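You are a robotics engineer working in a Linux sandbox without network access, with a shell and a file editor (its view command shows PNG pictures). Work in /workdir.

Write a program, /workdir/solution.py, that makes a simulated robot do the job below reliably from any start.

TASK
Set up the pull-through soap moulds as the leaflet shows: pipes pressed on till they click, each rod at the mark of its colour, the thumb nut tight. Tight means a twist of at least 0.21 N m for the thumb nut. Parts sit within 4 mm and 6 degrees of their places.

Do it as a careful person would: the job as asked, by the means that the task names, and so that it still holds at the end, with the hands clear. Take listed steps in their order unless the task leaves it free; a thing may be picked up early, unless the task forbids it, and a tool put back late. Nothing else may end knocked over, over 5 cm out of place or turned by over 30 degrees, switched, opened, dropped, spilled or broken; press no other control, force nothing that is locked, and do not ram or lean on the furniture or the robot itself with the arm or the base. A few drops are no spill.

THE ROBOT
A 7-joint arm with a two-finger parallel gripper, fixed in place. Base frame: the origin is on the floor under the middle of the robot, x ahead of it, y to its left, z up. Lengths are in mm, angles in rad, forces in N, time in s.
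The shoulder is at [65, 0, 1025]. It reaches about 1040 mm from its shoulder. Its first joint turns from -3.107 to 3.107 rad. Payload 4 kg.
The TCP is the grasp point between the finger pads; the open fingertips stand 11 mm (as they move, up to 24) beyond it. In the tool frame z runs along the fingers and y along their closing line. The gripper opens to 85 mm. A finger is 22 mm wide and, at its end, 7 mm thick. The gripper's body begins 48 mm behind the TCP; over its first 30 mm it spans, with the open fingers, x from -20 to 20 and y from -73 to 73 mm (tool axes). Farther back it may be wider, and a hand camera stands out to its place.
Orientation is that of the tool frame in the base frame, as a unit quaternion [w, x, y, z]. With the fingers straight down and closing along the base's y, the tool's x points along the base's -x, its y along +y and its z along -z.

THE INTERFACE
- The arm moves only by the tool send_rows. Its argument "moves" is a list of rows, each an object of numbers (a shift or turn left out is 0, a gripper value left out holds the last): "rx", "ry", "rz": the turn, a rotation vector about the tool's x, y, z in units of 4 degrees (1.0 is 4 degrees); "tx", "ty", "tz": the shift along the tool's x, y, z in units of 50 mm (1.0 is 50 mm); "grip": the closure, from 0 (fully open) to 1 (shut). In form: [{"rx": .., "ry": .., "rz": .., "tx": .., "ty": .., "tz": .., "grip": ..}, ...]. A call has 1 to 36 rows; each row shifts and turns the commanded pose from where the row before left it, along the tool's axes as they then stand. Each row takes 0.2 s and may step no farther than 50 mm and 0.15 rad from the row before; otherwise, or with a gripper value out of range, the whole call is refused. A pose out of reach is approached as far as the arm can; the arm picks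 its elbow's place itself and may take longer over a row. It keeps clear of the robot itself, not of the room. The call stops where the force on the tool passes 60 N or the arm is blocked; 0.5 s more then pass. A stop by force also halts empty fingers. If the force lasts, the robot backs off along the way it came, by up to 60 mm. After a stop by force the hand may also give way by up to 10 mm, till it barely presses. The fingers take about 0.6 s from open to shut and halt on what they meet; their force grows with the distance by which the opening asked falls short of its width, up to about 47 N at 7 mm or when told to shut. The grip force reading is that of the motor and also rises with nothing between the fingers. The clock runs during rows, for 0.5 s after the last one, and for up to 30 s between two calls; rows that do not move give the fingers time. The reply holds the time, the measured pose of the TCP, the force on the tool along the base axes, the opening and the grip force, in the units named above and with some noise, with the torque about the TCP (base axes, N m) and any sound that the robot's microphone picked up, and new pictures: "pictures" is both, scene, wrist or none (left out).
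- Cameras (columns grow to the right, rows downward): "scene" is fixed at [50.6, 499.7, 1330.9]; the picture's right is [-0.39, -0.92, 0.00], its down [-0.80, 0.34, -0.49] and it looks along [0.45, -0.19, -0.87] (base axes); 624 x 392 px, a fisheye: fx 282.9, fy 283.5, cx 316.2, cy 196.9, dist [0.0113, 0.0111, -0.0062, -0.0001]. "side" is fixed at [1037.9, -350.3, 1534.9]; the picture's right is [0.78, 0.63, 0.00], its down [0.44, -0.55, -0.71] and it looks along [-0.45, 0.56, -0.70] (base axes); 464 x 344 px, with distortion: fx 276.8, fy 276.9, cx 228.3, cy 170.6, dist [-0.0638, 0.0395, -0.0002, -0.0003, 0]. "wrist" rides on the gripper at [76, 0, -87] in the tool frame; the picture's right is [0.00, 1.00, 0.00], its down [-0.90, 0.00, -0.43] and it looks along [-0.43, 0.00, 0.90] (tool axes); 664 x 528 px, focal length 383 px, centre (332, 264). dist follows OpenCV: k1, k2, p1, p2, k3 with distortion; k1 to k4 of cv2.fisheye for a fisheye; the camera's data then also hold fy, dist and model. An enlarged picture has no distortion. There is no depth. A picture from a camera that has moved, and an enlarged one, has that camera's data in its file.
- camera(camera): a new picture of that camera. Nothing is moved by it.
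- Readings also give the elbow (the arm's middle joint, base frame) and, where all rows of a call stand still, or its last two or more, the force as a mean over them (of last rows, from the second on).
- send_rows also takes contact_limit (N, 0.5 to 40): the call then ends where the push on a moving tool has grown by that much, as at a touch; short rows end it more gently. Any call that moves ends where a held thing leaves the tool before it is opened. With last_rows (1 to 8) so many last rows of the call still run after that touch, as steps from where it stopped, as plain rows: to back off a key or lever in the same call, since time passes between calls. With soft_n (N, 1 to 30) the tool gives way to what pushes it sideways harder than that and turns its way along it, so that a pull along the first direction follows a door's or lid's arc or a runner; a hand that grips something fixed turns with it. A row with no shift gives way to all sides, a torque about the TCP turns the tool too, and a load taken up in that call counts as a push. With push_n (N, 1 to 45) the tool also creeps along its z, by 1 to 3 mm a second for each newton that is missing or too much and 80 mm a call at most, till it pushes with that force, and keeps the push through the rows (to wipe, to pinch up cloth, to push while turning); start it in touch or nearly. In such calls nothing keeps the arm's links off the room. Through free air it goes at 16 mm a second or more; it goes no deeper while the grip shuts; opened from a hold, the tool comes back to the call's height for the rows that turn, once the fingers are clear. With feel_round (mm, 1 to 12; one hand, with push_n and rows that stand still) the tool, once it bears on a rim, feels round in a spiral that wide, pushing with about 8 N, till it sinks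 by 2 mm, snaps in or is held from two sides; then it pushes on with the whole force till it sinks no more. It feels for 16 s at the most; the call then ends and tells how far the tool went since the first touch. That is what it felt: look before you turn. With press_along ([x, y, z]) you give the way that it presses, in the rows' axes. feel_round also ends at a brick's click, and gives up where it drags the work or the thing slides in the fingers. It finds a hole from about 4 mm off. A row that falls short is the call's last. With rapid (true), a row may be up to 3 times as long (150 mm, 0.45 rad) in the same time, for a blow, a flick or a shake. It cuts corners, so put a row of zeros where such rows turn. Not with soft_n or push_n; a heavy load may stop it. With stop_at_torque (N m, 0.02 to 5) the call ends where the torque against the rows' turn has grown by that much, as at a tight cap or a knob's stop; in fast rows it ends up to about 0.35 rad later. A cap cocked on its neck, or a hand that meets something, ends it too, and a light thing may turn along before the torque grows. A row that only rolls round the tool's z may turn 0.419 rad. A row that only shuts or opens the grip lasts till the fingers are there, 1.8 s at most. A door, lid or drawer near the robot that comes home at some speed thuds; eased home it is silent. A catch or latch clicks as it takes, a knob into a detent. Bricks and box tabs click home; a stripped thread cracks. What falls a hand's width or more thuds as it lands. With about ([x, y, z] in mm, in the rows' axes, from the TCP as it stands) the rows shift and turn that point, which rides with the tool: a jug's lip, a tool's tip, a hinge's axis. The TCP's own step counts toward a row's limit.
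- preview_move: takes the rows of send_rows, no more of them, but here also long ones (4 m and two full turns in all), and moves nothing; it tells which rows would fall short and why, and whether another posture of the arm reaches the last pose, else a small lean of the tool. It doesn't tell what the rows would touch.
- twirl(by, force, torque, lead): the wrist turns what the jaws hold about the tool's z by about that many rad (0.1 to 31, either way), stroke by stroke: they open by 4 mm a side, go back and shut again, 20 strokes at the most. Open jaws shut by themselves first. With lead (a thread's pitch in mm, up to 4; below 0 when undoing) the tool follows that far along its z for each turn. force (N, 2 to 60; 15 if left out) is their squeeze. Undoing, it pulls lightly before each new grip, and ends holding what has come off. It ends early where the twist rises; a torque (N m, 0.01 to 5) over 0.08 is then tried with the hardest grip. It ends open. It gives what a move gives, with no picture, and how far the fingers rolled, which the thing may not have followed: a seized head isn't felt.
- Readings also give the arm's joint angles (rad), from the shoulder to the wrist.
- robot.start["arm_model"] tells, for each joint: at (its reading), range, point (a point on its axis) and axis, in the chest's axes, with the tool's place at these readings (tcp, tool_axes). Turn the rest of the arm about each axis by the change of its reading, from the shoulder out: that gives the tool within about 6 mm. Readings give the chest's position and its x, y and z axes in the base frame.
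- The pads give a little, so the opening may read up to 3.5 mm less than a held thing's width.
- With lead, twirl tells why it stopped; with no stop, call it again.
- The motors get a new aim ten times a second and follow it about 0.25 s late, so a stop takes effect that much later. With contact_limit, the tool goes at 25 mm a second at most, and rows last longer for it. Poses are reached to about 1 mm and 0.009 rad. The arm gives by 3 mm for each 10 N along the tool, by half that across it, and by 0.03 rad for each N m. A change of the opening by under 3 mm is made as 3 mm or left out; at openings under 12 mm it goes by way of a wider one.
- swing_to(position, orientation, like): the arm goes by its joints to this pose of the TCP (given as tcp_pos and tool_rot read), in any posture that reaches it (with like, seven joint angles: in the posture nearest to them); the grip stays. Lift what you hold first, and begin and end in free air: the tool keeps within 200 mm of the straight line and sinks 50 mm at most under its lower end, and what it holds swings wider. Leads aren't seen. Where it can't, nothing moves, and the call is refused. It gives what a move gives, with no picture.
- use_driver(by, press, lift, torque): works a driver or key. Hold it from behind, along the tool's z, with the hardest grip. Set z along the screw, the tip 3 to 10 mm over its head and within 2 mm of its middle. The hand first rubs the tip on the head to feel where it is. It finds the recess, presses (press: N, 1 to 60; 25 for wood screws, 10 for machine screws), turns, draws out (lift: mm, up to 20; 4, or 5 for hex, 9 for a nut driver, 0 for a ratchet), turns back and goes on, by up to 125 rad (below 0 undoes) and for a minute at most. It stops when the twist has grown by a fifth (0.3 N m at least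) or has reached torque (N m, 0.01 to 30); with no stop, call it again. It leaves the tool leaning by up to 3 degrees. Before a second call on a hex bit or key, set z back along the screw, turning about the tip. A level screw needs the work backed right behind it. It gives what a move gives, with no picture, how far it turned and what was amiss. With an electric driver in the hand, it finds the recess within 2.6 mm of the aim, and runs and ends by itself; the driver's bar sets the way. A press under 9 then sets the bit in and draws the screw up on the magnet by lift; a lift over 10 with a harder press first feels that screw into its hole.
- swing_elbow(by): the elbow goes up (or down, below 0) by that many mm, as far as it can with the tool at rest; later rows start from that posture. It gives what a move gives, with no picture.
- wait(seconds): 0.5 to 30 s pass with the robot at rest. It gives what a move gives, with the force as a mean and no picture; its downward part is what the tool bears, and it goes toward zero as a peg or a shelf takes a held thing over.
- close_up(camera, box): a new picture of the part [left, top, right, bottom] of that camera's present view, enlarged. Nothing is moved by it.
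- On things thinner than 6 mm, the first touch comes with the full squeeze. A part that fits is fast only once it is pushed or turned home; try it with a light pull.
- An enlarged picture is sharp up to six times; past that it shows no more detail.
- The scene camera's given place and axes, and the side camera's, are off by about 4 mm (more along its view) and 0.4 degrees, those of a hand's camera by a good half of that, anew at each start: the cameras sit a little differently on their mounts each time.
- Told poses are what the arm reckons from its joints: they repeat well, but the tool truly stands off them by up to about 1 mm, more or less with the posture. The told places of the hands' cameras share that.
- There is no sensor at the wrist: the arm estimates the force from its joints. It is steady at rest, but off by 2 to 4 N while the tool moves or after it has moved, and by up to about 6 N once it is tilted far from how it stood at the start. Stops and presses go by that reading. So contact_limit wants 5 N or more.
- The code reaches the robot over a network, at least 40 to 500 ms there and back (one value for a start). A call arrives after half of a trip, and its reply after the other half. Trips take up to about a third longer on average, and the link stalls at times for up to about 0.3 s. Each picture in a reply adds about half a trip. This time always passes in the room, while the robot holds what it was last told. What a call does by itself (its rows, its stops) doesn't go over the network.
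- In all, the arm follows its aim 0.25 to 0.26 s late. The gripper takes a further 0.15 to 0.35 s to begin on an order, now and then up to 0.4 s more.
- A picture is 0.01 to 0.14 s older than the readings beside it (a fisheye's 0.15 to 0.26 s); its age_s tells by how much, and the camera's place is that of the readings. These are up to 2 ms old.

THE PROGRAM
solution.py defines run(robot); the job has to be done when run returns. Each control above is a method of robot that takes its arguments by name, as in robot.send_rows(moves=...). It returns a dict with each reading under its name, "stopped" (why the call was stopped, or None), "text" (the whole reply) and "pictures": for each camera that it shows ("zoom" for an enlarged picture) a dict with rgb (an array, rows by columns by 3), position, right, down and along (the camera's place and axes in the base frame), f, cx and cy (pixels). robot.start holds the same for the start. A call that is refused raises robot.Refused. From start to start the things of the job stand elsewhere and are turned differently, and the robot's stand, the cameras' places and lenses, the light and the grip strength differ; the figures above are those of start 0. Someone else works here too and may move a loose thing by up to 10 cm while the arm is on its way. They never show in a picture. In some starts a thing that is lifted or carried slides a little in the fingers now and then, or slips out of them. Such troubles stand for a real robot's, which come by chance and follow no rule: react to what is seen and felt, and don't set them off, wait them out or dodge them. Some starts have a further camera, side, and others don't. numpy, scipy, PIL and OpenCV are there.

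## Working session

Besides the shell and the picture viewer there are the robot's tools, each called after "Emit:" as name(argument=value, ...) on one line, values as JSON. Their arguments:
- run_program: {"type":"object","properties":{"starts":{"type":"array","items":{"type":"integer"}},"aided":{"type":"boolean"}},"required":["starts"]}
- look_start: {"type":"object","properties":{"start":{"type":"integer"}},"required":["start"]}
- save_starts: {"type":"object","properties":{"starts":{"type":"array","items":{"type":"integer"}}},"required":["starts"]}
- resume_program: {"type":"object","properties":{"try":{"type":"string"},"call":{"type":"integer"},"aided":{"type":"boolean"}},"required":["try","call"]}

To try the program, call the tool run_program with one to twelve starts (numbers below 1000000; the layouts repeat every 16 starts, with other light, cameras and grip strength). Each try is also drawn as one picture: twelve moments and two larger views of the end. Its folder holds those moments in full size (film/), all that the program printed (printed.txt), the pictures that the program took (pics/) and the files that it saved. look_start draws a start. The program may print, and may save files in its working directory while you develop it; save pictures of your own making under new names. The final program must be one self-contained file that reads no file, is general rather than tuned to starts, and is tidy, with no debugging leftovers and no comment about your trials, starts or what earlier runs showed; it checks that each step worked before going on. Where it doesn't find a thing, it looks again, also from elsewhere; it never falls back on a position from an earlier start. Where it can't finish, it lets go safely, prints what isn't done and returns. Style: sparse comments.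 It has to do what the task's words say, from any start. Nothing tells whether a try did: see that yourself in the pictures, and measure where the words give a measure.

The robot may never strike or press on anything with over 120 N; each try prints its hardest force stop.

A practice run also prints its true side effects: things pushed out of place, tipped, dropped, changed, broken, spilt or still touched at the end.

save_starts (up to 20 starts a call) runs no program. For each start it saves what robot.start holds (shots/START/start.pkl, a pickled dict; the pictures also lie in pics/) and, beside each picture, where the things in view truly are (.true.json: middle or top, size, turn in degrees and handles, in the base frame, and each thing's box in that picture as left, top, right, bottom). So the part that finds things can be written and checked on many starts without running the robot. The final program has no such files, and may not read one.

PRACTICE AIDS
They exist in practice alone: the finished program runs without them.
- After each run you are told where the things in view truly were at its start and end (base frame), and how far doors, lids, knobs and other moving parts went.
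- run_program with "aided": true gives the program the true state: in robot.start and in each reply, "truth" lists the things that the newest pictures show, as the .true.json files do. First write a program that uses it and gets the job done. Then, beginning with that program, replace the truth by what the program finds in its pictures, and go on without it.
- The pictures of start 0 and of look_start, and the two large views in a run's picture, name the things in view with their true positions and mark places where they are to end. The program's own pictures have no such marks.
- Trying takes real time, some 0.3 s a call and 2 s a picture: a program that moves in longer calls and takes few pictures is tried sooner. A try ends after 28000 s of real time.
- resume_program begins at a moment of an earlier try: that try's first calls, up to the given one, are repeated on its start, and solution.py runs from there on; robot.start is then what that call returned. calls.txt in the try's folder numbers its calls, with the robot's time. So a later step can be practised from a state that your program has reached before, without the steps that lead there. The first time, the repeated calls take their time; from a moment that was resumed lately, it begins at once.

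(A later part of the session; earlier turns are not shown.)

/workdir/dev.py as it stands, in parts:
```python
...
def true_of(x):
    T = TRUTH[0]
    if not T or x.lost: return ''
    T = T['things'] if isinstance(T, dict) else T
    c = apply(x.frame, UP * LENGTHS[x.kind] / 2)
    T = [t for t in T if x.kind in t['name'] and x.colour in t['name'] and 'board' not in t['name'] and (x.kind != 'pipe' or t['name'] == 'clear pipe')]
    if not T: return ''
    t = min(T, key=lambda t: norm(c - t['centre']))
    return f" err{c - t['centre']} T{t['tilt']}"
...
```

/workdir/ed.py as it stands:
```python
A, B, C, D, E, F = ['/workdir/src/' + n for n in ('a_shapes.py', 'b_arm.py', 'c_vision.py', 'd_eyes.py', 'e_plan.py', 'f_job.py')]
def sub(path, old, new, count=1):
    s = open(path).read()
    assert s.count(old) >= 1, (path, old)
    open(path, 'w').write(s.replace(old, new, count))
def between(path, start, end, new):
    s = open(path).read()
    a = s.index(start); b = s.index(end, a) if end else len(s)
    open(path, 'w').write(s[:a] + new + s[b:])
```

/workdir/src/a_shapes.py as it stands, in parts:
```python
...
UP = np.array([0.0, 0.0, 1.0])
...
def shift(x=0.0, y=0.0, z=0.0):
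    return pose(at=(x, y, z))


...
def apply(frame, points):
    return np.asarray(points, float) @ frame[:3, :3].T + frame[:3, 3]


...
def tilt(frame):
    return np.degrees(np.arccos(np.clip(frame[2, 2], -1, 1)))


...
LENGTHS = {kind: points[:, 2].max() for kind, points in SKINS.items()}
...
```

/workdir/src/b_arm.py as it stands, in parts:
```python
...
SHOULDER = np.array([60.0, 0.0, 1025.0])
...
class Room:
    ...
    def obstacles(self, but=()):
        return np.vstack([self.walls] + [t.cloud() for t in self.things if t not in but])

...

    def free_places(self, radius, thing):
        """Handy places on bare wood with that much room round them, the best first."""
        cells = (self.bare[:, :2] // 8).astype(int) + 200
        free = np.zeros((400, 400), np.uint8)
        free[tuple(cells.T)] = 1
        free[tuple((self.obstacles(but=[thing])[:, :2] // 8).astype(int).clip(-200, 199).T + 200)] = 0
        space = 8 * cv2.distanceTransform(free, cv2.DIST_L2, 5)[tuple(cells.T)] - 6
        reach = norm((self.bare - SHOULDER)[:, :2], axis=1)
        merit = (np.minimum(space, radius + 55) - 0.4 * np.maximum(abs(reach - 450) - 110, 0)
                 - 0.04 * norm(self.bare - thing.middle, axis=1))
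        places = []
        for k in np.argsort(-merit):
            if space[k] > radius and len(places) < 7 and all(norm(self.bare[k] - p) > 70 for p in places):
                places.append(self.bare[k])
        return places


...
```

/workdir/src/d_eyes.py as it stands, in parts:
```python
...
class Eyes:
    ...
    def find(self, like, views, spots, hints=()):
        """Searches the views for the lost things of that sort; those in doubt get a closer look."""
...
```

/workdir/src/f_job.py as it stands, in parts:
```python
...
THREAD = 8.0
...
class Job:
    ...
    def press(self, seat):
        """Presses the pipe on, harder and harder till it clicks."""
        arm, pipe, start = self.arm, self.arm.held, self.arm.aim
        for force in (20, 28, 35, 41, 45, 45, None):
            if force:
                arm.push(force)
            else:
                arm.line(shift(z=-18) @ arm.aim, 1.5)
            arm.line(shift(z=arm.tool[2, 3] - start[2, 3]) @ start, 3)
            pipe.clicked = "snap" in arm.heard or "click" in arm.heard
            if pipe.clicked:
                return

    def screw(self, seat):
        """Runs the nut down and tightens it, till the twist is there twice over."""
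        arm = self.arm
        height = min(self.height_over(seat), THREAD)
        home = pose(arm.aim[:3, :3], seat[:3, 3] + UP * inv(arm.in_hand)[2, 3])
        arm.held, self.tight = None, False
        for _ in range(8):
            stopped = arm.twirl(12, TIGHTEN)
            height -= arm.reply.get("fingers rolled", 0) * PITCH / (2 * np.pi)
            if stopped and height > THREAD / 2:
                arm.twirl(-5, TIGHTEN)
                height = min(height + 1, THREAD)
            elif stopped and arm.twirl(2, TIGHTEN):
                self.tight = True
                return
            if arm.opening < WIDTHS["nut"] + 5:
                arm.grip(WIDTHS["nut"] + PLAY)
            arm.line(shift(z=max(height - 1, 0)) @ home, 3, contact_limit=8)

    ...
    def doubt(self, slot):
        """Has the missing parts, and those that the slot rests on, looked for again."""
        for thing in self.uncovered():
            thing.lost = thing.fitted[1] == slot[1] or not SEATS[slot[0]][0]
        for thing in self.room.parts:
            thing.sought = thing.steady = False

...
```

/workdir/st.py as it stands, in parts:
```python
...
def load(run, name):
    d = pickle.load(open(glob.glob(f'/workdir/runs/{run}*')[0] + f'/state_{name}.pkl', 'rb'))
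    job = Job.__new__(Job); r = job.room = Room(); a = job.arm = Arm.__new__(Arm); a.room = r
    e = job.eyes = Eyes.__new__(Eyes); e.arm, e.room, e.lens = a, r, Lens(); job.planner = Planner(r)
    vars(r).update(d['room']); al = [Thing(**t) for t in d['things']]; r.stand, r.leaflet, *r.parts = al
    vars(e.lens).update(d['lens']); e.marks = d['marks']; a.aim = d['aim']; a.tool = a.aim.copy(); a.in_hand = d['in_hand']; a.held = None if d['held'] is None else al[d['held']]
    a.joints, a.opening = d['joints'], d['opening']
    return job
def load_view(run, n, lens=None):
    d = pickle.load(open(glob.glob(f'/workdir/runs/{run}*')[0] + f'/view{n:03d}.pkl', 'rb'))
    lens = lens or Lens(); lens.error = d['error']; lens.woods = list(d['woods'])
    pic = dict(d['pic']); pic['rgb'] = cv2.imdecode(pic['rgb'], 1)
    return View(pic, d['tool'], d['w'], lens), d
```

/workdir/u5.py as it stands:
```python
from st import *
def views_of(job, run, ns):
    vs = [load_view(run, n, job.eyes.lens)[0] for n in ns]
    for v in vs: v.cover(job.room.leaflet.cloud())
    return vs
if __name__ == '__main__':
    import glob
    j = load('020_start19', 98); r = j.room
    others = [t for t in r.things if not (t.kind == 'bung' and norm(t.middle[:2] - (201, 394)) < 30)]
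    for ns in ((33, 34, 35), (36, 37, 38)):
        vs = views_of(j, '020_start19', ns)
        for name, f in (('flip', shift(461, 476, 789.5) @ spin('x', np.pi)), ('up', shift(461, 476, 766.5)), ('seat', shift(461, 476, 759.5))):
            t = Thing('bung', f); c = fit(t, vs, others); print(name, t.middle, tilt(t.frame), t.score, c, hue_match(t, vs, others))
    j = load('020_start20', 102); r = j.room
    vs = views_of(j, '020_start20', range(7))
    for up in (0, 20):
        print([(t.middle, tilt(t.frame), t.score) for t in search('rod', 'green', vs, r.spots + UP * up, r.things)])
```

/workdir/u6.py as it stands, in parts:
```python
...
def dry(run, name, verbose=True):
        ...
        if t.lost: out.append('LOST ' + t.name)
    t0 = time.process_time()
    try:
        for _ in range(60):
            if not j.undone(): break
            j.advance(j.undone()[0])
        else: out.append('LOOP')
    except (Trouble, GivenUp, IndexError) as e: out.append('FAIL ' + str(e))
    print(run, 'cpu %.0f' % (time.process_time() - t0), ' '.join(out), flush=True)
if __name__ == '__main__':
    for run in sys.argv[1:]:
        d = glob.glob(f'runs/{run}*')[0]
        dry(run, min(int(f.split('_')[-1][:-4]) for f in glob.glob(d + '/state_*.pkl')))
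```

```bash
cd /workdir; python3 - <<'EOF'
from ed import *
sub(F, "thing.lost = thing.fitted[1] == slot[1]", "thing.lost |= thing.fitted[1] == slot[1]")
sub(F, "shift(z=-18)", "shift(z=-16)")
sub(F, "height > THREAD / 2", "height > THREAD - 3")
between(B, "    def free_places(", "        places = []", '''    def free_places(self, radius, thing):
        """Handy places on bare wood with that much room round them, the best first."""
        def cells(points):
            return tuple((points[:, :2] // 8).astype(int).clip(-200, 199).T + 200)

        def room_within(points, but):
            inside = np.zeros((400, 400), np.uint8)
            inside[cells(points)] = 1
            inside[cells(but)] = 0
            return 8 * cv2.distanceTransform(inside, cv2.DIST_L2, 5)[cells(self.bare)] - 6

        space, inland = room_within(self.bare, self.obstacles(but=[thing])), room_within(self.spots, self.walls)
        reach = norm((self.bare - SHOULDER)[:, :2], axis=1)
        merit = (np.minimum(space, radius + 40) + 0.25 * np.minimum(inland, 170)
                 - 0.3 * np.maximum(abs(reach - 470) - 110, 0) - 0.07 * norm(self.bare - thing.middle, axis=1))
''')
sub(B, "len(places) < 7 and", "len(places) < 9 and")
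EOF
cat > u7.py <<'EOF'
from st import *
from u5 import views_of
import time
def truth_err(t, T):
    T = T['things'] if isinstance(T, dict) else T
    c = apply(t.frame, UP * LENGTHS[t.kind] / 2)
    T = [x for x in T if t.kind in x['name'] and t.colour in x['name'] and 'board' not in x['name'] and (t.kind != 'pipe' or x['name'] == 'clear pipe')]
    x = min(T, key=lambda x: norm(c - x['centre']))
    return norm(c - x['centre']), x['tilt']
if __name__ == '__main__':
  for run in sys.argv[1:]:
    d = glob.glob(f'runs/{run}*')[0]
    j = load(run, min(int(f.split('_')[-1][:-4]) for f in glob.glob(d + '/state_*.pkl'))); r = j.room
    vs = views_of(j, run, range(7))
    T = [x for n in range(7) for x in (lambda T: T['things'] if isinstance(T, dict) else T)(load_view(run, n)[1]['truth'])]
    for t in r.parts: t.lost = True
    j.eyes.look_round = lambda *a: []
    out = []; pl = j.eyes.place
    def place(t, f, v):
        pl(t, f, v)
    _s = search
    t0 = time.process_time()
    import st
    def s2(*a):
        res = _s(*a)
        for m in res: e, tt = truth_err(m, T); out.append(f'{m.name} s{m.score:.2f} e{e:.0f} t{tilt(m.frame):.0f}/{tt}')
        return res
    st.search = s2
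    for part in {t.name: t for t in r.parts}.values(): j.eyes.find(part, vs, r.spots)
    st.search = _s
    print(run, 'cpu %.0f' % (time.process_time() - t0), '; '.join(out), flush=True)
EOF
(python3 u7.py 020_start1{6,7,8,9} > o1.txt 2>&1 &  python3 u7.py 020_start2{0,1,2,3} > o2.txt 2>&1; wait); cat o1.txt o2.txt; (python3 u6.py 020_start1{6,7,8,9} > o1.txt 2>&1 &  python3 u6.py 020_start2{1,2,3} > o2.txt 2>&1; wait); cat o1.txt o2.txt | sed 's/[a-z ]*:p[0-9]*(c0.[0-9]) ^[0-9/]* OK|//g'
```

```text
020_start16 cpu 57 yoke s0.64 e20 t2/0; bung s0.66 e5 t0/0; bung s0.65 e5 t2/0; bung s0.56 e4 t1/0; brown rod s0.63 e3 t97/97; pink rod s0.58 e5 t0/0; green rod s0.60 e3 t0/0; nut s0.62 e2 t1/0; pipe s0.68 e4 t90/90; pipe s0.60 e3 t0/0; pipe s0.61 e3 t89/90
020_start17 cpu 51 yoke s0.65 e21 t0/0; bung s0.69 e4 t2/0; bung s0.60 e3 t2/0; bung s0.61 e3 t2/0; brown rod s0.55 e5 t0/0; pink rod s0.48 e2 t1/0; green rod s0.59 e4 t85/85; nut s0.71 e3 t30/32; pipe s0.71 e4 t90/90; pipe s0.61 e4 t86/94; pipe s0.50 e2 t1/0
020_start18 cpu 53 yoke s0.72 e21 t0/0; bung s0.74 e4 t0/0; bung s0.73 e4 t0/0; bung s0.69 e4 t0/0; brown rod s0.76 e4 t0/0; pink rod s0.61 e4 t97/97; green rod s0.71 e4 t0/0; nut s0.86 e4 t2/0; pipe s0.71 e4 t90/90; pipe s0.70 e3 t90/90; pipe s0.58 e4 t0/0
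020_start19 cpu 43 yoke s0.68 e21 t0/0; bung s0.76 e3 t10/12; bung s0.65 e3 t0/0; bung s0.75 e3 t1/0; brown rod s0.71 e2 t0/0; pink rod s0.79 e2 t0/0; green rod s0.77 e2 t0/0; nut s0.83 e3 t1/0; pipe s0.68 e3 t91/90; pipe s0.67 e3 t0/0; pipe s0.57 e3 t0/0
020_start20 cpu 49 yoke s0.76 e22 t0/0; bung s0.80 e5 t1/0; bung s0.73 e4 t0/0; bung s0.76 e2 t2/0; brown rod s0.79 e5 t0/0; pink rod s0.78 e4 t0/0; green rod s0.63 e4 t86/86; nut s0.89 e5 t2/0; pipe s0.74 e5 t90/90; pipe s0.73 e5 t0/0; pipe s0.76 e4 t90/90
020_start21 cpu 62 yoke s0.76 e18 t0/0; bung s0.70 e3 t2/0; bung s0.67 e4 t4/0; bung s0.66 e4 t2/0; brown rod s0.64 e5 t96/97; pink rod s0.80 e4 t0/0; green rod s0.70 e5 t86/85; nut s0.84 e4 t1/0; pipe s0.68 e3 t90/90; pipe s0.65 e5 t0/0; pipe s0.68 e5 t0/0
020_start22 cpu 54 yoke s0.81 e20 t1/0; bung s0.72 e4 t1/0; bung s0.80 e4 t2/0; bung s0.75 e2 t1/0; brown rod s0.78 e3 t0/0; pink rod s0.81 e2 t0/0; green rod s0.78 e2 t0/0; nut s0.84 e3 t1/0; pipe s0.77 e3 t90/90; pipe s0.63 e4 t1/0; pipe s0.63 e5 t91/90
020_start23 cpu 49 yoke s0.72 e18 t1/0; bung s0.76 e2 t1/0; bung s0.74 e2 t1/0; bung s0.70 e2 t1/0; brown rod s0.69 e3 t97/97; pink rod s0.73 e1 t0/0; green rod s0.70 e1 t0/0; nut s0.82 e3 t2/0; pipe s0.73 e3 t90/90; pipe s0.69 e2 t90/90; pipe s0.62 e2 t0/0
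020_start16 cpu 10 pipe:p45(c0.6) ^175/175 down@488,208 pipe:p70(c0.2) ^135/135 down@497,182L pipe:p45(c0.5) ^55/55 down@488,208 brown rod:p97s(c2.4) ^95/95 down@526,176L brown rod:p52s(c1.1) ^95/95* down@496,208
020_start17 cpu 13 green rod:p52s(c3.7) ^135/135* down@584,-80 pipe:p45(c0.4) ^95/95 down@624,328 pipe:p45(c0.3) ^95/95 down@624,328 nut:p15(c0.1) ^55/55 down@408,-424
020_start18 cpu 10 pipe:p45(c0.7) ^55/55 down@432,208 pipe:p45(c0.4) ^55/55 down@432,208 pink rod:p97s(c0.1) ^175/175 down@343,-544L pink rod:p52s(c0.8) ^175/175* down@384,-448
020_start19 cpu 8 bung:p12(c0.1) ^205/205 down@408,256 bung:p24(c0.3) ^175/175 down@408,256 pipe:p45(c0.9) ^95/95 down@408,256
020_start21 cpu 10 green rod:p52s(c2.0) ^175/175 down@472,272 bung:p0(c2.5) ^175/175 OK| pipe:p70(c0.1) ^55/55 down@322,358L pipe:p45(c2.3) ^135/135 down@264,344 brown rod:p97s(c2.2) ^95/95 down@777,-62L brown rod:p52s(c0.3) ^245/245* down@680,-40
020_start22 cpu 11 bung:p12(c0.1) ^55/55 down@192,456 bung:p12(c0.2) ^175/175 down@192,456 pipe:p45(c0.7) ^55/55 down@192,456 pipe:p90(c3.3) ^55/55 down@236,469L pipe:p45(c1.2) ^135/135** down@192,456
020_start23 cpu 11 pipe:p45(c0.5) ^95/95 down@704,128 pipe:p45(c0.3) ^175/175 down@400,-136 brown rod:p97s(c1.4) ^55/55 down@451,-640L brown rod:p52s(c1.0) ^175/175* down@456,-528
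```

```bash
cd /workdir && sh mk.sh dev.py && wc -l solution.py src/*.py && cat dev.py && cat mk.sh
```

```text
  1799 solution.py
   233 src/a_shapes.py
   315 src/b_arm.py
   376 src/c_vision.py
   250 src/d_eyes.py
   164 src/e_plan.py
   352 src/f_job.py
  3489 total


# ==== dev hooks
import pickle, time, traceback, builtins, glob, os
np.set_printoptions(precision=1, suppress=True, linewidth=170)
TRUTH = [None]; LOG = open('log.txt', 'w'); NV = [0]; T0 = time.time(); ARM = [None]
def log(*a):
    LOG.write('%6.1f ' % (ARM[0].reply['t'] if ARM[0] else 0) + ' '.join(('%.2f' % x if isinstance(x, (float, np.floating)) else str(x)) for x in a) + '\n'); LOG.flush()
def true_of(x):
    T = TRUTH[0]
    if not T or x.lost: return ''
    T = T['things'] if isinstance(T, dict) else T
    c = apply(x.frame, UP * LENGTHS[x.kind] / 2)
    T = [t for t in T if x.kind in t['name'] and x.colour in t['name'] and 'board' not in t['name'] and (x.kind != 'pipe' or t['name'] == 'clear pipe')]
    if not T: return ''
    t = min(T, key=lambda t: norm(c - t['centre']))
    return f" err{c - t['centre']} T{t['tilt']}"
def brief(x):
    if isinstance(x, Thing): return f'<{x.name}{" LOST" * x.lost} {x.middle} t{tilt(x.frame):.1f} s{x.score:.2f}{true_of(x)}>'
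    if isinstance(x, np.ndarray): return str(x[:3, 3]) if x.shape == (4, 4) else str(x) if x.size < 8 else '..'
    if isinstance(x, View): return f'v{x.number}'
    if isinstance(x, (list, tuple)):
        if len(x) > 3 and isinstance(x[0], View): return f'v{x[0].number}-{x[-1].number}'
        return '[' + ' '.join(brief(y) for y in x[:10]) + ']'
    if isinstance(x, dict): return f"tcp {np.array(x['tcp_pos'])} F {np.array(x['wrist_force'])}" if 'tcp_pos' in x else '{}'
    if isinstance(x, (float, np.floating)): return '%.2f' % x
    return str(x)[:40]
def trace(cls, *names, n_args=9):
    for n in names:
        def make(n, f):
            def g(self, *a, **k):
                try: r = f(self, *a, **k)
                except Trouble as e:
                    log('!!', n, brief(a[:n_args]), f'v{NV[0]-1}'); raise
                log(n, brief(a[:n_args]), '->', brief(r), f'v{NV[0]-1}'); return r
            return g
        setattr(cls, n, make(n, getattr(cls, n)))
_note = Arm.note
def note(self, r):
    ARM[0] = self
    try: _note(self, r)
    finally:
        extra = {k: r[k] for k in r if k not in ('stopped', 'text', 't', 'tcp_pos', 'tool_rot', 'wrist_force', 'wrist_torque', 'grip_width', 'grasp_force', 'joint angles', 'elbow', 'pictures', 'truth', 'arm_model', 'chest position', 'chest axes', 'mean force') and not k.startswith(('joints allow', 'stopped'))}
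        if r.get('stopped') or extra or 'out of reach' in r['text']: log('   reply', (r.get('stopped') or '').replace('the force on the tool changed by as much as was asked', 'touch').split('; the commanded')[0], extra, 'tcp', self.tool[:3, 3], 'F', self.force, 'w', self.opening, 'REACH' if 'out of reach' in r['text'] else '')
        open('replies.txt', 'a').write(r['text'] + '\n\n')
    return r
Arm.note = note
_vinit = View.__init__
def vinit(self, picture, tool, opening, lens):
    _vinit(self, picture, tool, opening, lens); self.number = NV[0]; NV[0] += 1
    a = ARM[0]; T = a.room.things
    pic = dict(picture); pic['rgb'] = cv2.imencode('.png', picture['rgb'], [cv2.IMWRITE_PNG_COMPRESSION, 1])[1]
    pickle.dump(dict(truth=TRUTH[0], pic=pic, tool=tool, w=opening, error=lens.error, woods=lens.woods, things=[(t.kind, t.frame, t.colour, t.fitted) for t in T], held=T.index(a.held) if a.held in T else None, in_hand=a.in_hand), open(f'view{self.number:03d}.pkl', 'wb'))
View.__init__ = vinit
trace(Eyes, 'seek', 'place', n_args=1)
trace(Eyes, 'recognise', n_args=0)
trace(Arm, 'push', 'twirl')
trace(Job, 'set_down', 'put_away', 'lower', 'check_seat')
_pick = Job.pick
def pick(self, thing, tool, in_hand):
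    log('PICK', brief(thing), 'pitch', pitch_of(in_hand), 'w', width_in(thing.kind, in_hand), 'lean', 180 - tilt(tool), 'ytilt', tool[2, 1]); return _pick(self, thing, tool, in_hand)
Job.pick = pick
_search = search
def search(*a):
    r = _search(*a); log('search', a[0], a[1], brief(a[2]), brief(r)); return r
_inf = Eyes.in_fingers
def inf(self):
    a = self.arm; old = a.in_hand.copy(); r = _inf(self); c = UP * LENGTHS[a.held.kind] / 2
    log('in_fingers', f'v{NV[0]-1}', brief(a.held), 'd', apply(a.in_hand, c) - apply(old, c), 'rot', np.degrees(np.cross(old[:3, 2], a.in_hand[:3, 2])), 'w', a.opening); return r
Eyes.in_fingers = inf
_cal = Eyes.calibrate
def cal(self, views):
    _cal(self, views); log('calibrated', self.lens.error[:3, 3], np.degrees(rotvec(self.lens.error[:3, :3])).round(2).tolist(), 'level', self.room.level, self.marks)
Eyes.calibrate = cal

class Proxy:
    def __init__(s, r): s._r = r; s.n = 0
    def __getattr__(s, k):
        f = getattr(s._r, k)
        if k in ('start', 'Refused'): return f
        def g(**a):
            s.n += 1
            try: r = f(**a)
            except s._r.Refused as e: log('REFUSED', k, str(e)[:150]); raise
            if r.get('truth'): TRUTH[0] = r['truth']
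            return r
        return g
def save_state(job, name):
    e, r, a = job.eyes, job.room, job.arm; al = [r.stand, r.leaflet, *r.parts]
    pickle.dump(dict(room={k: v for k, v in vars(r).items() if k not in ('stand', 'leaflet', 'parts')}, things=[vars(t) for t in al], lens=vars(e.lens), marks=e.marks, aim=a.aim, joints=a.joints, opening=a.opening, held=al.index(a.held) if a.held else None, in_hand=a.in_hand), open(f'state_{name}.pkl', 'wb'))
def load_state(job, d):
    r, a = job.room, job.arm; vars(r).update(d['room']); al = [Thing(**t) for t in d['things']]; r.stand, r.leaflet, *r.parts = al
    vars(job.eyes.lens).update(d['lens']); job.eyes.marks = d['marks']; a.aim = d['aim']; a.in_hand = d['in_hand']; a.held = None if d['held'] is None else al[d['held']]
_adv = Job.advance
def adv(self, slot):
    n = self.arm.robot.n; save_state(self, n); log('==', slot, 'call', n, 'real %.0f cpu %.0f' % (time.time() - T0, time.process_time())); return _adv(self, slot)
Job.advance = adv
_run = run
def run(robot):
    if robot.start['t'] > 1:
        num, name = open('/workdir/resume.txt').read().split()
        d = pickle.load(open(glob.glob(f'/workdir/runs/{num}*')[0] + f'/state_{name}.pkl', 'rb'))
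        Job.begin = lambda self: load_state(self, d)
    said = []
    globals()['print'] = lambda *a: (said.append(' '.join(map(str, a))), log('PRINT', *a))
    try: _run(Proxy(robot))
    except Exception as e:
        log(traceback.format_exc()); said.append('CRASH ' + repr(e))
    builtins.print(' | '.join(s.replace('the ', '').replace(' is not where it was', ' moved?').replace(' has slipped out of fingers', ' slipped') for s in said)[-600:])
#!/bin/bash
# mk.sh [extra files]: concatenates src/*.py and the extras into solution.py
cd /workdir; cat src/*.py "$@" > solution.py
```

```bash
cd /workdir && cat src/a_shapes.py src/b_arm.py
```

```text
"""Sets up the pull-through soap moulds: bungs, pipes, rods, yoke, thumb nut.

Lengths are in mm. A pose is a 4x4 matrix. A part's frame has its origin in the
middle of its underside and z along its axis, as it stands in the finished mould.
"""
import contextlib
import functools
import itertools
from dataclasses import dataclass

import cv2
import numpy as np
from numpy.linalg import inv, norm
from scipy.spatial.transform import Rotation

UP = np.array([0.0, 0.0, 1.0])
THIRDS = np.radians([0, 120, 240])
COLOURS = ("brown", "pink", "green")

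BENCH_GUESS = 740.0
BOARD = 8.0
STAND_TOP, SOCKET_FLOOR, SOCKET_RING = 24.0, 18.0, 58.0
SHOULDER_Z, STUD_TOP, PITCH = 155.0, 183.0, 1.25


class Trouble(Exception):
    """A step did not work out."""


class NoWay(Trouble):
    """The arm cannot get to a pose."""


class Slipped(Trouble):
    """The held thing has left the fingers."""


class GivenUp(Exception):
    """The job cannot be finished."""


# ---------------------------------------------------------------- poses

def pose(turn=None, at=(0, 0, 0)):
    out = np.eye(4)
    if turn is not None:
        out[:3, :3] = turn
    out[:3, 3] = at
    return out


def shift(x=0.0, y=0.0, z=0.0):
    return pose(at=(x, y, z))


def spin(axis, angle):
    i, j = {"x": (1, 2), "y": (2, 0), "z": (0, 1)}[axis]
    out = np.eye(4)
    out[i, i] = out[j, j] = np.cos(angle)
    out[j, i], out[i, j] = np.sin(angle), -np.sin(angle)
    return out


def apply(frame, points):
    return np.asarray(points, float) @ frame[:3, :3].T + frame[:3, 3]


def unit(v):
    return v / (norm(v, axis=-1, keepdims=True) + 1e-12)


def heading(angle):
    return np.stack([np.cos(angle), np.sin(angle), np.zeros_like(angle)], -1)


def rotvec(turn):
    return Rotation.from_matrix(turn).as_rotvec()


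def turn_of(vector):
    return Rotation.from_rotvec(vector).as_matrix()


def blend(a, b, share):
    turn = a[:3, :3] @ turn_of(share * rotvec(a[:3, :3].T @ b[:3, :3]))
    return pose(turn, a[:3, 3] + share * (b[:3, 3] - a[:3, 3]))


def tilt(frame):
    return np.degrees(np.arccos(np.clip(frame[2, 2], -1, 1)))


def levelled(frame):
    """The frame turned the shortest way till its z points up."""
    axis = unit(np.cross(frame[:3, 2], UP))
    return pose(turn_of(axis * np.radians(tilt(frame))) @ frame[:3, :3], frame[:3, 3])


def squared(frame):
    """The frame turned about its z till its y lies level."""
    return frame @ spin("z", np.arctan2(frame[2, 1], frame[2, 0]))


# ---------------------------------------------------------------- solids

def cylinder(radius, z0, z1, x=0.0, y=0.0):
    """A solid: middle, half sizes, turn about z, and whether it is round."""
    return [x, y, (z0 + z1) / 2, radius, radius, (z1 - z0) / 2, 0, 1]


def box(x0, x1, y0, y1, z0, z1, angle=0.0):
    middle = apply(spin("z", angle), [(x0 + x1) / 2, (y0 + y1) / 2, (z0 + z1) / 2])
    return [*middle, abs(x1 - x0) / 2, abs(y1 - y0) / 2, abs(z1 - z0) / 2, angle, 0]


def in_axes_of(solids, v):
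    c, s = np.cos(solids[:, 6]), np.sin(solids[:, 6])
    return v[..., 0] * c + v[..., 1] * s, v[..., 1] * c - v[..., 0] * s, v[..., 2] + 0 * c


def distance(solids, points):
    """The least signed distance of the points from the solids."""
    if not len(points):
        return np.inf
    x, y, z = in_axes_of(solids, points[:, None] - solids[:, :3])
    is_round = solids[:, 7] > 0
    gaps = np.stack([np.where(is_round, np.hypot(x, y), abs(x)) - solids[:, 3],
                     np.where(is_round, -1e3, abs(y) - solids[:, 4]), abs(z) - solids[:, 5]])
    return float((norm(np.maximum(gaps, 0), axis=0) + np.minimum(gaps.max(0), 0)).min())


def shadowed(solids, points, eye, inset=0.5):
    """Which points the solids hide from the eye."""
    start = in_axes_of(solids, points[:, None] - solids[:, :3])
    way = [w + 1e-9 for w in in_axes_of(solids, (eye - points)[:, None])]
    half = solids[:, 3:6].T - inset
    ends = np.sort([[(k * h - s) / w for s, w, h in zip(start, way, half)] for k in (-1, 1)], 0)
    enter, leave = ends[0].max(0), ends[1].min(0)
    a, b = way[0] ** 2 + way[1] ** 2, start[0] * way[0] + start[1] * way[1]
    root = np.sqrt(np.maximum(b * b - a * (start[0] ** 2 + start[1] ** 2 - half[0] ** 2), 0))
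    is_round = solids[:, 7] > 0
    enter = np.where(is_round, np.maximum(enter, (-b - root) / a), enter)
    leave = np.where(is_round, np.minimum(leave, (-b + root) / a), leave)
    return (np.maximum(enter, 0) < np.minimum(leave, 1)).any(1)


def skin(solids, step=8.0):
    """Points spread over the surfaces of the solids."""
    out = []
    for *middle, hx, hy, hz, angle, is_round in solids:
        xs, ys, zs = (np.linspace(-h, h, int(2 * h / step) + 2) for h in (hx, hy, hz))
        grid = np.stack(np.meshgrid(xs, ys, zs), -1).reshape(-1, 3)
        if is_round:
            ring = hx * heading(np.linspace(0, 2 * np.pi, int(8 * hx / step) + 5)[:-1])
            caps = grid[(abs(grid[:, 2]) == hz) & (norm(grid[:, :2], axis=1) < hx)]
            grid = np.vstack([caps] + [ring + UP * z for z in zs])
        else:
            grid = grid[(abs(grid) == (hx, hy, hz)).any(1)]
        out.append(apply(shift(*middle) @ spin("z", angle), grid))
    return np.vstack(out)


SOLIDS = {kind: np.array(solids, float) for kind, solids in {
    "stand": [cylinder(106, 0, SOCKET_FLOOR), cylinder(8, SOCKET_FLOOR, SHOULDER_Z),
              cylinder(4, SHOULDER_Z, STUD_TOP), cylinder(106, SOCKET_FLOOR, STAND_TOP)],
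    "bung": [cylinder(28, 0, 18), cylinder(24.7, 18, 27), cylinder(22, 27, 30)],
    "pipe": [cylinder(28, 0, 120)],
    "rod": [cylinder(24, 0, 4), cylinder(2.5, 4, 104), cylinder(6, 104, 145), cylinder(3, 145, 149)],
    "yoke": [box(0, 92, -12, 12, 0, 12, a) for a in THIRDS],
    "nut": [cylinder(9, 0, 7), cylinder(16, 7, 20)],
    "leaflet": [box(-210, 210, 0.577 * z - 6, 190, z, z + 33) for z in range(0, 264, 33)],
}.items()}
SKINS = {kind: skin(solids, 24 if kind == "leaflet" else 8) for kind, solids in SOLIDS.items()}

WIDTHS = {"bung": 56.0, "pipe": 56.0, "rod": 12.0, "yoke": 24.0, "nut": 33.0}
STEM = 5.0
LENGTHS = {kind: points[:, 2].max() for kind, points in SKINS.items()}


@dataclass(eq=False)
class Thing:
    kind: str
    frame: np.ndarray
    colour: str = ""
    fitted: tuple = ()
    lost: bool = False
    sought: bool = False
    steady: bool = False
    clicked: bool = False
    score: float = 0.0
    failures: int = 0

    @property
    def name(self):
        return f"{self.colour} {self.kind}".strip()

    @property
    def middle(self):
        return apply(self.frame, UP * (30 if self.kind == "stand" else LENGTHS[self.kind] / 2))

    def at(self, frame):
        return Thing(self.kind, frame, self.colour)

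    def cloud(self):
        return apply(self.frame, SKINS[self.kind])


# ---------------------------------------------------------------- the hand

FULL_OPEN = 85.0


def fingertip(opening):
    """How far the fingertips stand beyond the TCP."""
    return np.sqrt(57.15 ** 2 - (opening / 2 - 6) ** 2) - 32.6


def hand_solids(opening):
    y, tip = opening / 2, fingertip(opening)
    solids = []
    for side in (-1, 1):
        solids += [box(-11, 11, side * y, side * (y + 8), tip - 14, tip),
                   box(-11, 11, side * y, side * (y + 14), tip - 38, tip - 14),
                   box(-16, 16, side * (y - 3), side * (y + 26), tip - 50, tip - 38),
                   box(-20, 20, side * (y * 0.6 - 3), side * (y * 0.6 + 48), tip - 64, tip - 50)]
    solids += [box(-20, 20, -63 - y / 4, 63 + y / 4, -92, -48), cylinder(38, -310, -92),
               box(-54, -33, -20, 20, -120, -80), box(35, 98, -22, 22, -122, -76),
               box(30, 75, -47, 47, -160, -132)]
    return np.array(solids, float)


def corners(solids):
    return skin(solids, 1e3)


# ---------------------------------------------------------------- kinematics

SHOULDER = np.array([60.0, 0.0, 1025.0])
UPPER_ARM, FOREARM, HAND = 420.8, 314.3, 309.5
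REACH = 724.0
OVER_ALL = 205.0
JOINT_ROOM = np.array([2.9, 2.05, 2.9, 2.42, 2.9, 1.93, 2.85])
SWIVELS = np.array([0, -0.2, 0.2, -0.4, 0.4, -0.6, 0.6, -0.8, 0.8])
OWN_BODY = np.array([cylinder(25, 700, 1500, -60, 170), box(-50, 25, 100, 240, 1475, 1535),
                     box(-120, 160, -130, 220, 600, 745)], float)
OWN_COLUMN = np.array([cylinder(55, 740, 1090, *SHOULDER[:2])], float)


def bearing(point):
    return np.arctan2(point[1] - SHOULDER[1], point[0] - SHOULDER[0])


def radius_of(point):
    return norm(np.asarray(point)[:2] - SHOULDER[:2])


def forward(q):
    """The tool's pose, and points along the arm from the shoulder to the TCP."""
    upper = shift(*SHOULDER) @ spin("z", q[0]) @ spin("y", q[1]) @ shift(z=UPPER_ARM)
    lower = upper @ spin("z", -q[2]) @ spin("y", q[3]) @ shift(z=FOREARM)
    tool = lower @ spin("z", -q[4]) @ spin("y", q[5]) @ spin("z", np.pi - q[6]) @ shift(z=HAND)
    joints = [SHOULDER, upper[:3, 3], lower[:3, 3], tool[:3, 3]]
    return tool, np.vstack([np.linspace(a, b, 7) for a, b in zip(joints, joints[1:])])


def clear_of_itself(q):
    spine = forward(q)[1]
    return (distance(OWN_BODY[:2], spine) > 80 and distance(OWN_BODY[2:], spine) > 40
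            and distance(OWN_COLUMN, spine[14:]) > 75)


def roll_pitch_roll(m):
    first = np.arctan2(m[1, 2], m[0, 2])
    for a in (first, first - np.copysign(np.pi, first)):
        rest = spin("z", -a)[:3, :3] @ m[:3, :3]
        yield a, np.arctan2(rest[0, 2], rest[2, 2]), np.arctan2(rest[1, 0], rest[1, 1])


def postures(tool):
    """Joint angles that reach the pose, those with the elbow highest first."""
    wrist = tool[:3, 3] - HAND * tool[:3, 2] - SHOULDER
    span = norm(wrist)
    if not 280 < span < REACH:
        return
    elbow = np.arccos((span ** 2 - UPPER_ARM ** 2 - FOREARM ** 2) / (2 * UPPER_ARM * FOREARM))
    pitch = (np.arctan2(norm(wrist[:2]), wrist[2])
             - np.arctan2(FOREARM * np.sin(elbow), UPPER_ARM + FOREARM * np.cos(elbow)))
    upright = spin("z", np.arctan2(wrist[1], wrist[0])) @ spin("y", pitch)
    for swivel in SWIVELS:
        upper = pose(turn_of(wrist / span * swivel)) @ upright
        a, b, c = min(roll_pitch_roll(upper), key=lambda e: abs(e[2]))
        rest = (upper @ spin("y", elbow))[:3, :3].T @ tool[:3, :3] * (-1, -1, 1)
        for d, e, f in sorted(roll_pitch_roll(rest), key=lambda e: abs(e[0])):
            q = np.array([a, b, -c, elbow, -d, e, -f])
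            if (abs(q) < JOINT_ROOM).all() and abs(e) > 0.2 and abs(d) < 2.2 and clear_of_itself(q):
                yield q


def posture(tool):
    return next(postures(tool), None)


def within_reach(tool):
    """The pose, drawn level towards the robot as far as its reach asks."""
    wrist = tool[:3, 3] - HAND * tool[:3, 2] - SHOULDER
    room = np.sqrt(max((REACH - 4) ** 2 - wrist[2] ** 2, 0))
    return shift(*(-unit(wrist[:2]) * max(norm(wrist[:2]) - room, 0))) @ tool


def hand_pose(at, azimuth, lean, roll=0.0):
    """Fingers down and leaning outward; with no roll the camera is on the outer side."""
    return (shift(*at) @ spin("z", azimuth) @ spin("y", -np.radians(lean))
            @ spin("z", np.radians(roll)) @ spin("x", np.pi))


# ---------------------------------------------------------------- the room

PARTS = [("yoke", "", 1), ("bung", "", 3), *(("rod", c, 1) for c in COLOURS), ("nut", "", 1), ("pipe", "", 3)]


class Room:
    """What stands on and around the bench; up to the height `unknown` there may be more."""

    def __init__(self):
        self.level = BENCH_GUESS
        self.unknown = 280.0
        self.stand, self.leaflet = (Thing(kind, np.eye(4), lost=True) for kind in ("stand", "leaflet"))
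        self.parts = [Thing(kind, np.eye(4), colour, lost=True)
                      for kind, colour, count in PARTS for _ in range(count)]
        self.walls = self.bare = self.spots = np.zeros((0, 3))
        self.flats = np.zeros((0, 8))

    @property
    def things(self):
        """All whose place is known."""
        return [t for t in (self.stand, self.leaflet, *self.parts) if not (t.lost or t.fitted and self.stand.lost)]

    def others(self, thing):
        return [t for t in self.things if t is not thing]

    def obstacles(self, but=()):
        return np.vstack([self.walls] + [t.cloud() for t in self.things if t not in but])

    def clearance(self, tool, opening, cloud, load=None):
        """How far the hand, and a load (kind, pose in the hand), keep from the cloud."""
        solids = hand_solids(opening)
        local = apply(inv(tool), cloud)
        local = local[(abs(local - (20, 0, -60)) < (190, 150, 280)).all(1)]
        gap = distance(solids, local[(abs(local - (20, 0, -140)) < (115, 110, 200)).all(1)])
        if load:
            gap = min(gap, distance(SOLIDS[load[0]], apply(inv(load[1]), local)))
        return gap

    def headroom(self, tool, opening, load=None):
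        points = corners(hand_solids(opening))
        if load:
            points = np.vstack([points, apply(load[1], SKINS[load[0]])])
        return apply(tool, points)[:, 2].min() - self.level - self.unknown

    def tip_room(self, tool, opening, but):
        """How far the corners of the hand keep from the bench and all that is on it."""
        points = apply(tool, corners(hand_solids(opening)))
        gaps = [points[:, 2].min() - self.level]
        near = self.flats[norm(self.flats[:, :2] - tool[:2, 3], axis=1) < 130]
        if len(near):
            gaps.append(distance(near, points[points[:, 2] < self.level + 30]))
        return min(gaps + [distance(SOLIDS[t.kind], apply(inv(t.frame), points))
                           for t in self.things if t is not but and norm(t.middle - tool[:3, 3]) < 260])

    def free_places(self, radius, thing):
        """Handy places on bare wood with that much room round them, the best first."""
        def cells(points):
            return tuple((points[:, :2] // 8).astype(int).clip(-200, 199).T + 200)

        def room_within(points, but):
            inside = np.zeros((400, 400), np.uint8)
            inside[cells(points)] = 1
            inside[cells(but)] = 0
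            return 8 * cv2.distanceTransform(inside, cv2.DIST_L2, 5)[cells(self.bare)] - 6

        space, inland = room_within(self.bare, self.obstacles(but=[thing])), room_within(self.spots, self.walls)
        reach = norm((self.bare - SHOULDER)[:, :2], axis=1)
        merit = (np.minimum(space, radius + 40) + 0.25 * np.minimum(inland, 170)
                 - 0.3 * np.maximum(abs(reach - 470) - 110, 0) - 0.07 * norm(self.bare - thing.middle, axis=1))
        places = []
        for k in np.argsort(-merit):
            if space[k] > radius and len(places) < 9 and all(norm(self.bare[k] - p) > 70 for p in places):
                places.append(self.bare[k])
        return places


# ---------------------------------------------------------------- the arm

class Arm:
    """Moves the robot, and keeps track of its aim and of what it holds."""

    def __init__(self, robot, room):
        self.robot, self.room = robot, room
        self.held, self.in_hand, self.heard = None, None, ""
        self.note(robot.start)
        self.aim = self.tool.copy()

    def note(self, reply):
        w, x, y, z = reply["tool_rot"]
        self.tool = pose(Rotation.from_quat([x, y, z, w]).as_matrix(), reply["tcp_pos"])
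        self.joints = np.array(reply["joint angles"])
        self.opening = reply["grip_width"]
        self.force = np.array(reply["wrist_force"])
        self.torque = np.array(reply["wrist_torque"])
        self.reply = reply
        self.heard += str(reply.get("heard", ""))
        if self.held:
            thing = self.held
            thing.frame = self.tool @ self.in_hand
            if "left the tool" in (reply["stopped"] or "") or self.opening < 1:
                self.aim, self.held, thing.lost = self.tool.copy(), None, True
                raise Slipped(f"the {thing.name} has slipped out of the fingers")
        return reply

    @property
    def load(self):
        return (self.held.kind, self.in_hand) if self.held else None

    def rows(self, moves, **options):
        return self.note(self.robot.send_rows(moves=moves, pictures="none", **options))

    def line(self, goal, step=30.0, **options):
        """Goes straight to the pose; tells whether it got there."""
        start = self.aim
        way, turn = goal[:3, 3] - start[:3, 3], rotvec(start[:3, :3].T @ goal[:3, :3])
        count = int(np.clip(np.ceil(max(norm(way) / step, norm(turn) / 0.1)), 1, 36))
        keys = ("tx", "ty", "tz", "rx", "ry", "rz")
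        moves = []
        for k in range(count):
            along = blend(start, goal, k / count)[:3, :3].T @ way / 50
            moves.append(dict(zip(keys, (np.r_[along, np.degrees(turn) / 4] / count).tolist())))
        reply = self.rows(moves, **options)
        if "out of reach" in reply["text"]:
            self.aim = self.tool.copy()
            return False
        if reply["stopped"]:
            share = (self.tool[:3, 3] - start[:3, 3]) @ way / (way @ way + 1e-9)
            self.aim = blend(start, goal, share) if norm(way) > 1 else self.tool.copy()
            return False
        self.aim = goal
        return True

    def push(self, force, seconds=2.4, **options):
        reply = self.rows([{}] * int(seconds / 0.2), push_n=force, **options)
        self.aim = self.tool.copy()
        return reply

    def twirl(self, by, torque):
        """Turns what is between the fingers; tells whether the twist has reached the torque."""
        reply = self.note(self.robot.twirl(by=by, force=15, torque=torque, lead=float(np.copysign(PITCH, by))))
        self.aim = self.tool.copy()
        return "torque asked for" in (reply["stopped"] or "")

    def grip(self, opening):
        closure = float(np.clip(1 - opening / FULL_OPEN, 0, 1))
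        return self.rows([{"grip": closure}])

    def swing(self, goal, q, splits=2):
        """Goes by the joints; in halves where the whole would tip a held thing too far."""
        x, y, z, w = Rotation.from_matrix(goal[:3, :3]).as_quat().tolist()
        try:
            reply = self.robot.swing_to(position=goal[:3, 3].tolist(), orientation=[w, x, y, z],
                                        like=q.tolist())
        except self.robot.Refused:
            half = (self.joints + q) / 2
            return (splits > 0 and self.swing(forward(half)[0], half, splits - 1)
                    and self.swing(goal, q, splits - 1))
        self.note(reply)
        self.aim = self.tool.copy() if reply["stopped"] else goal
        if reply["stopped"]:
            raise Trouble(f"the arm was stopped on its way: {reply['stopped']}")
        return True

    def passable(self, tools, cloud, margin):
        room = self.room
        return all(room.headroom(t, self.opening, self.load) > margin
                   and room.clearance(t, self.opening, cloud, self.load) > margin for t in tools)

    def swing_is_clear(self, start, end, cloud, margin):
        qs = np.linspace(start, end, int(abs(end - start).max() / 0.07) + 3)
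        if not all(clear_of_itself(q) for q in qs[2:]):
            return False
        tools = [forward(q)[0] for q in qs]
        path = np.array([t[:3, 3] for t in tools])
        if min(path[0, 2], path[-1, 2]) - path[:, 2].min() > 30:
            return False
        if norm(path - np.linspace(path[0], path[-1], len(path)), axis=1).max() > 170:
            return False
        return self.passable(tools, cloud, margin)

    def summit(self, low, height, cloud, margin):
        """A pose that high over the bench, with room round it and a clear way down to the low one."""
        room = self.room
        top = shift(z=max(height - room.unknown - room.headroom(low, self.opening, self.load), 0)) @ low
        for aside, turn in [(0, 0), *itertools.product((35, 80), np.radians([0, 60, -60, 120, -120, 180]))]:
            high = within_reach(shift(*-aside * heading(bearing(low[:3, 3]) + turn)) @ top)
            if self.passable([high], cloud, margin + 2) and posture(high) is not None:
                gaps = [room.clearance(blend(low, high, s), self.opening, cloud, self.load)
                        for s in np.linspace(0, 1, 12)]
                if min(gaps) > min(3, gaps[0] - 1):
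                    return high

    def routes(self, goal, detours=24):
        """Ways to above the pose, low with a load and else over everything: (lift, postures, end)."""
        cloud = self.room.obstacles(but=[self.held])

        @functools.cache
        def legs(height, margin):
            lift, above = (self.summit(t, height, cloud, margin) for t in (self.aim, goal))
            if lift is None or above is None:
                return []
            first = min(postures(lift), key=lambda q: norm(q - self.joints))
            first = first if norm(lift - self.aim) > 1 else self.joints
            return [(lift, first, last, above) for last in itertools.islice(postures(above), 3)]

        levels = [(height, 18) for height in (OVER_ALL, OVER_ALL + 40, OVER_ALL + 90, 160, 110, 60, 20)]
        if self.held:
            levels = [(height, 30) for height in (55, 95, 135, 175)] + levels
        bumps = np.random.default_rng(0).normal(size=(detours, 7)) * (0.3, 0.7, 1, 0.7, 1, 1, 0)
        for (k, bump), (height, margin) in itertools.product(enumerate(bumps), levels):
            for lift, first, last, above in legs(height, margin):
                stops = np.linspace(first, last, 2 if k == 0 else 4 - k % 2)
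                stops[1:-1] += bump * 0.5 * (k > 2) * np.sqrt(k / detours)
                if (abs(stops[1:]) < JOINT_ROOM).all() and all(
                        self.swing_is_clear(a, b, cloud, margin) for a, b in zip(stops, stops[1:])):
                    yield lift, stops[1:], above

    def hover(self, goal):
        """Goes through free air to where the pose lies clear below."""
        for _ in range(2):
            for lift, stops, above in itertools.islice(self.routes(goal), 4):
                if norm(lift - self.aim) > 1 and not self.line(lift):
                    break
                if abs(stops - self.joints).max() < 0.15 and self.line(above):
                    return
                poses = [forward(q)[0] for q in stops[:-1]] + [above]
                if all(self.swing(t, q) for t, q in zip(poses, stops)):
                    return
        raise NoWay("found no way for the arm")

    def go(self, goal, step=30.0):
        if norm(goal - self.aim) > 0.01 and not self.line(goal, step):
            raise NoWay("the arm fell short of its aim")
```

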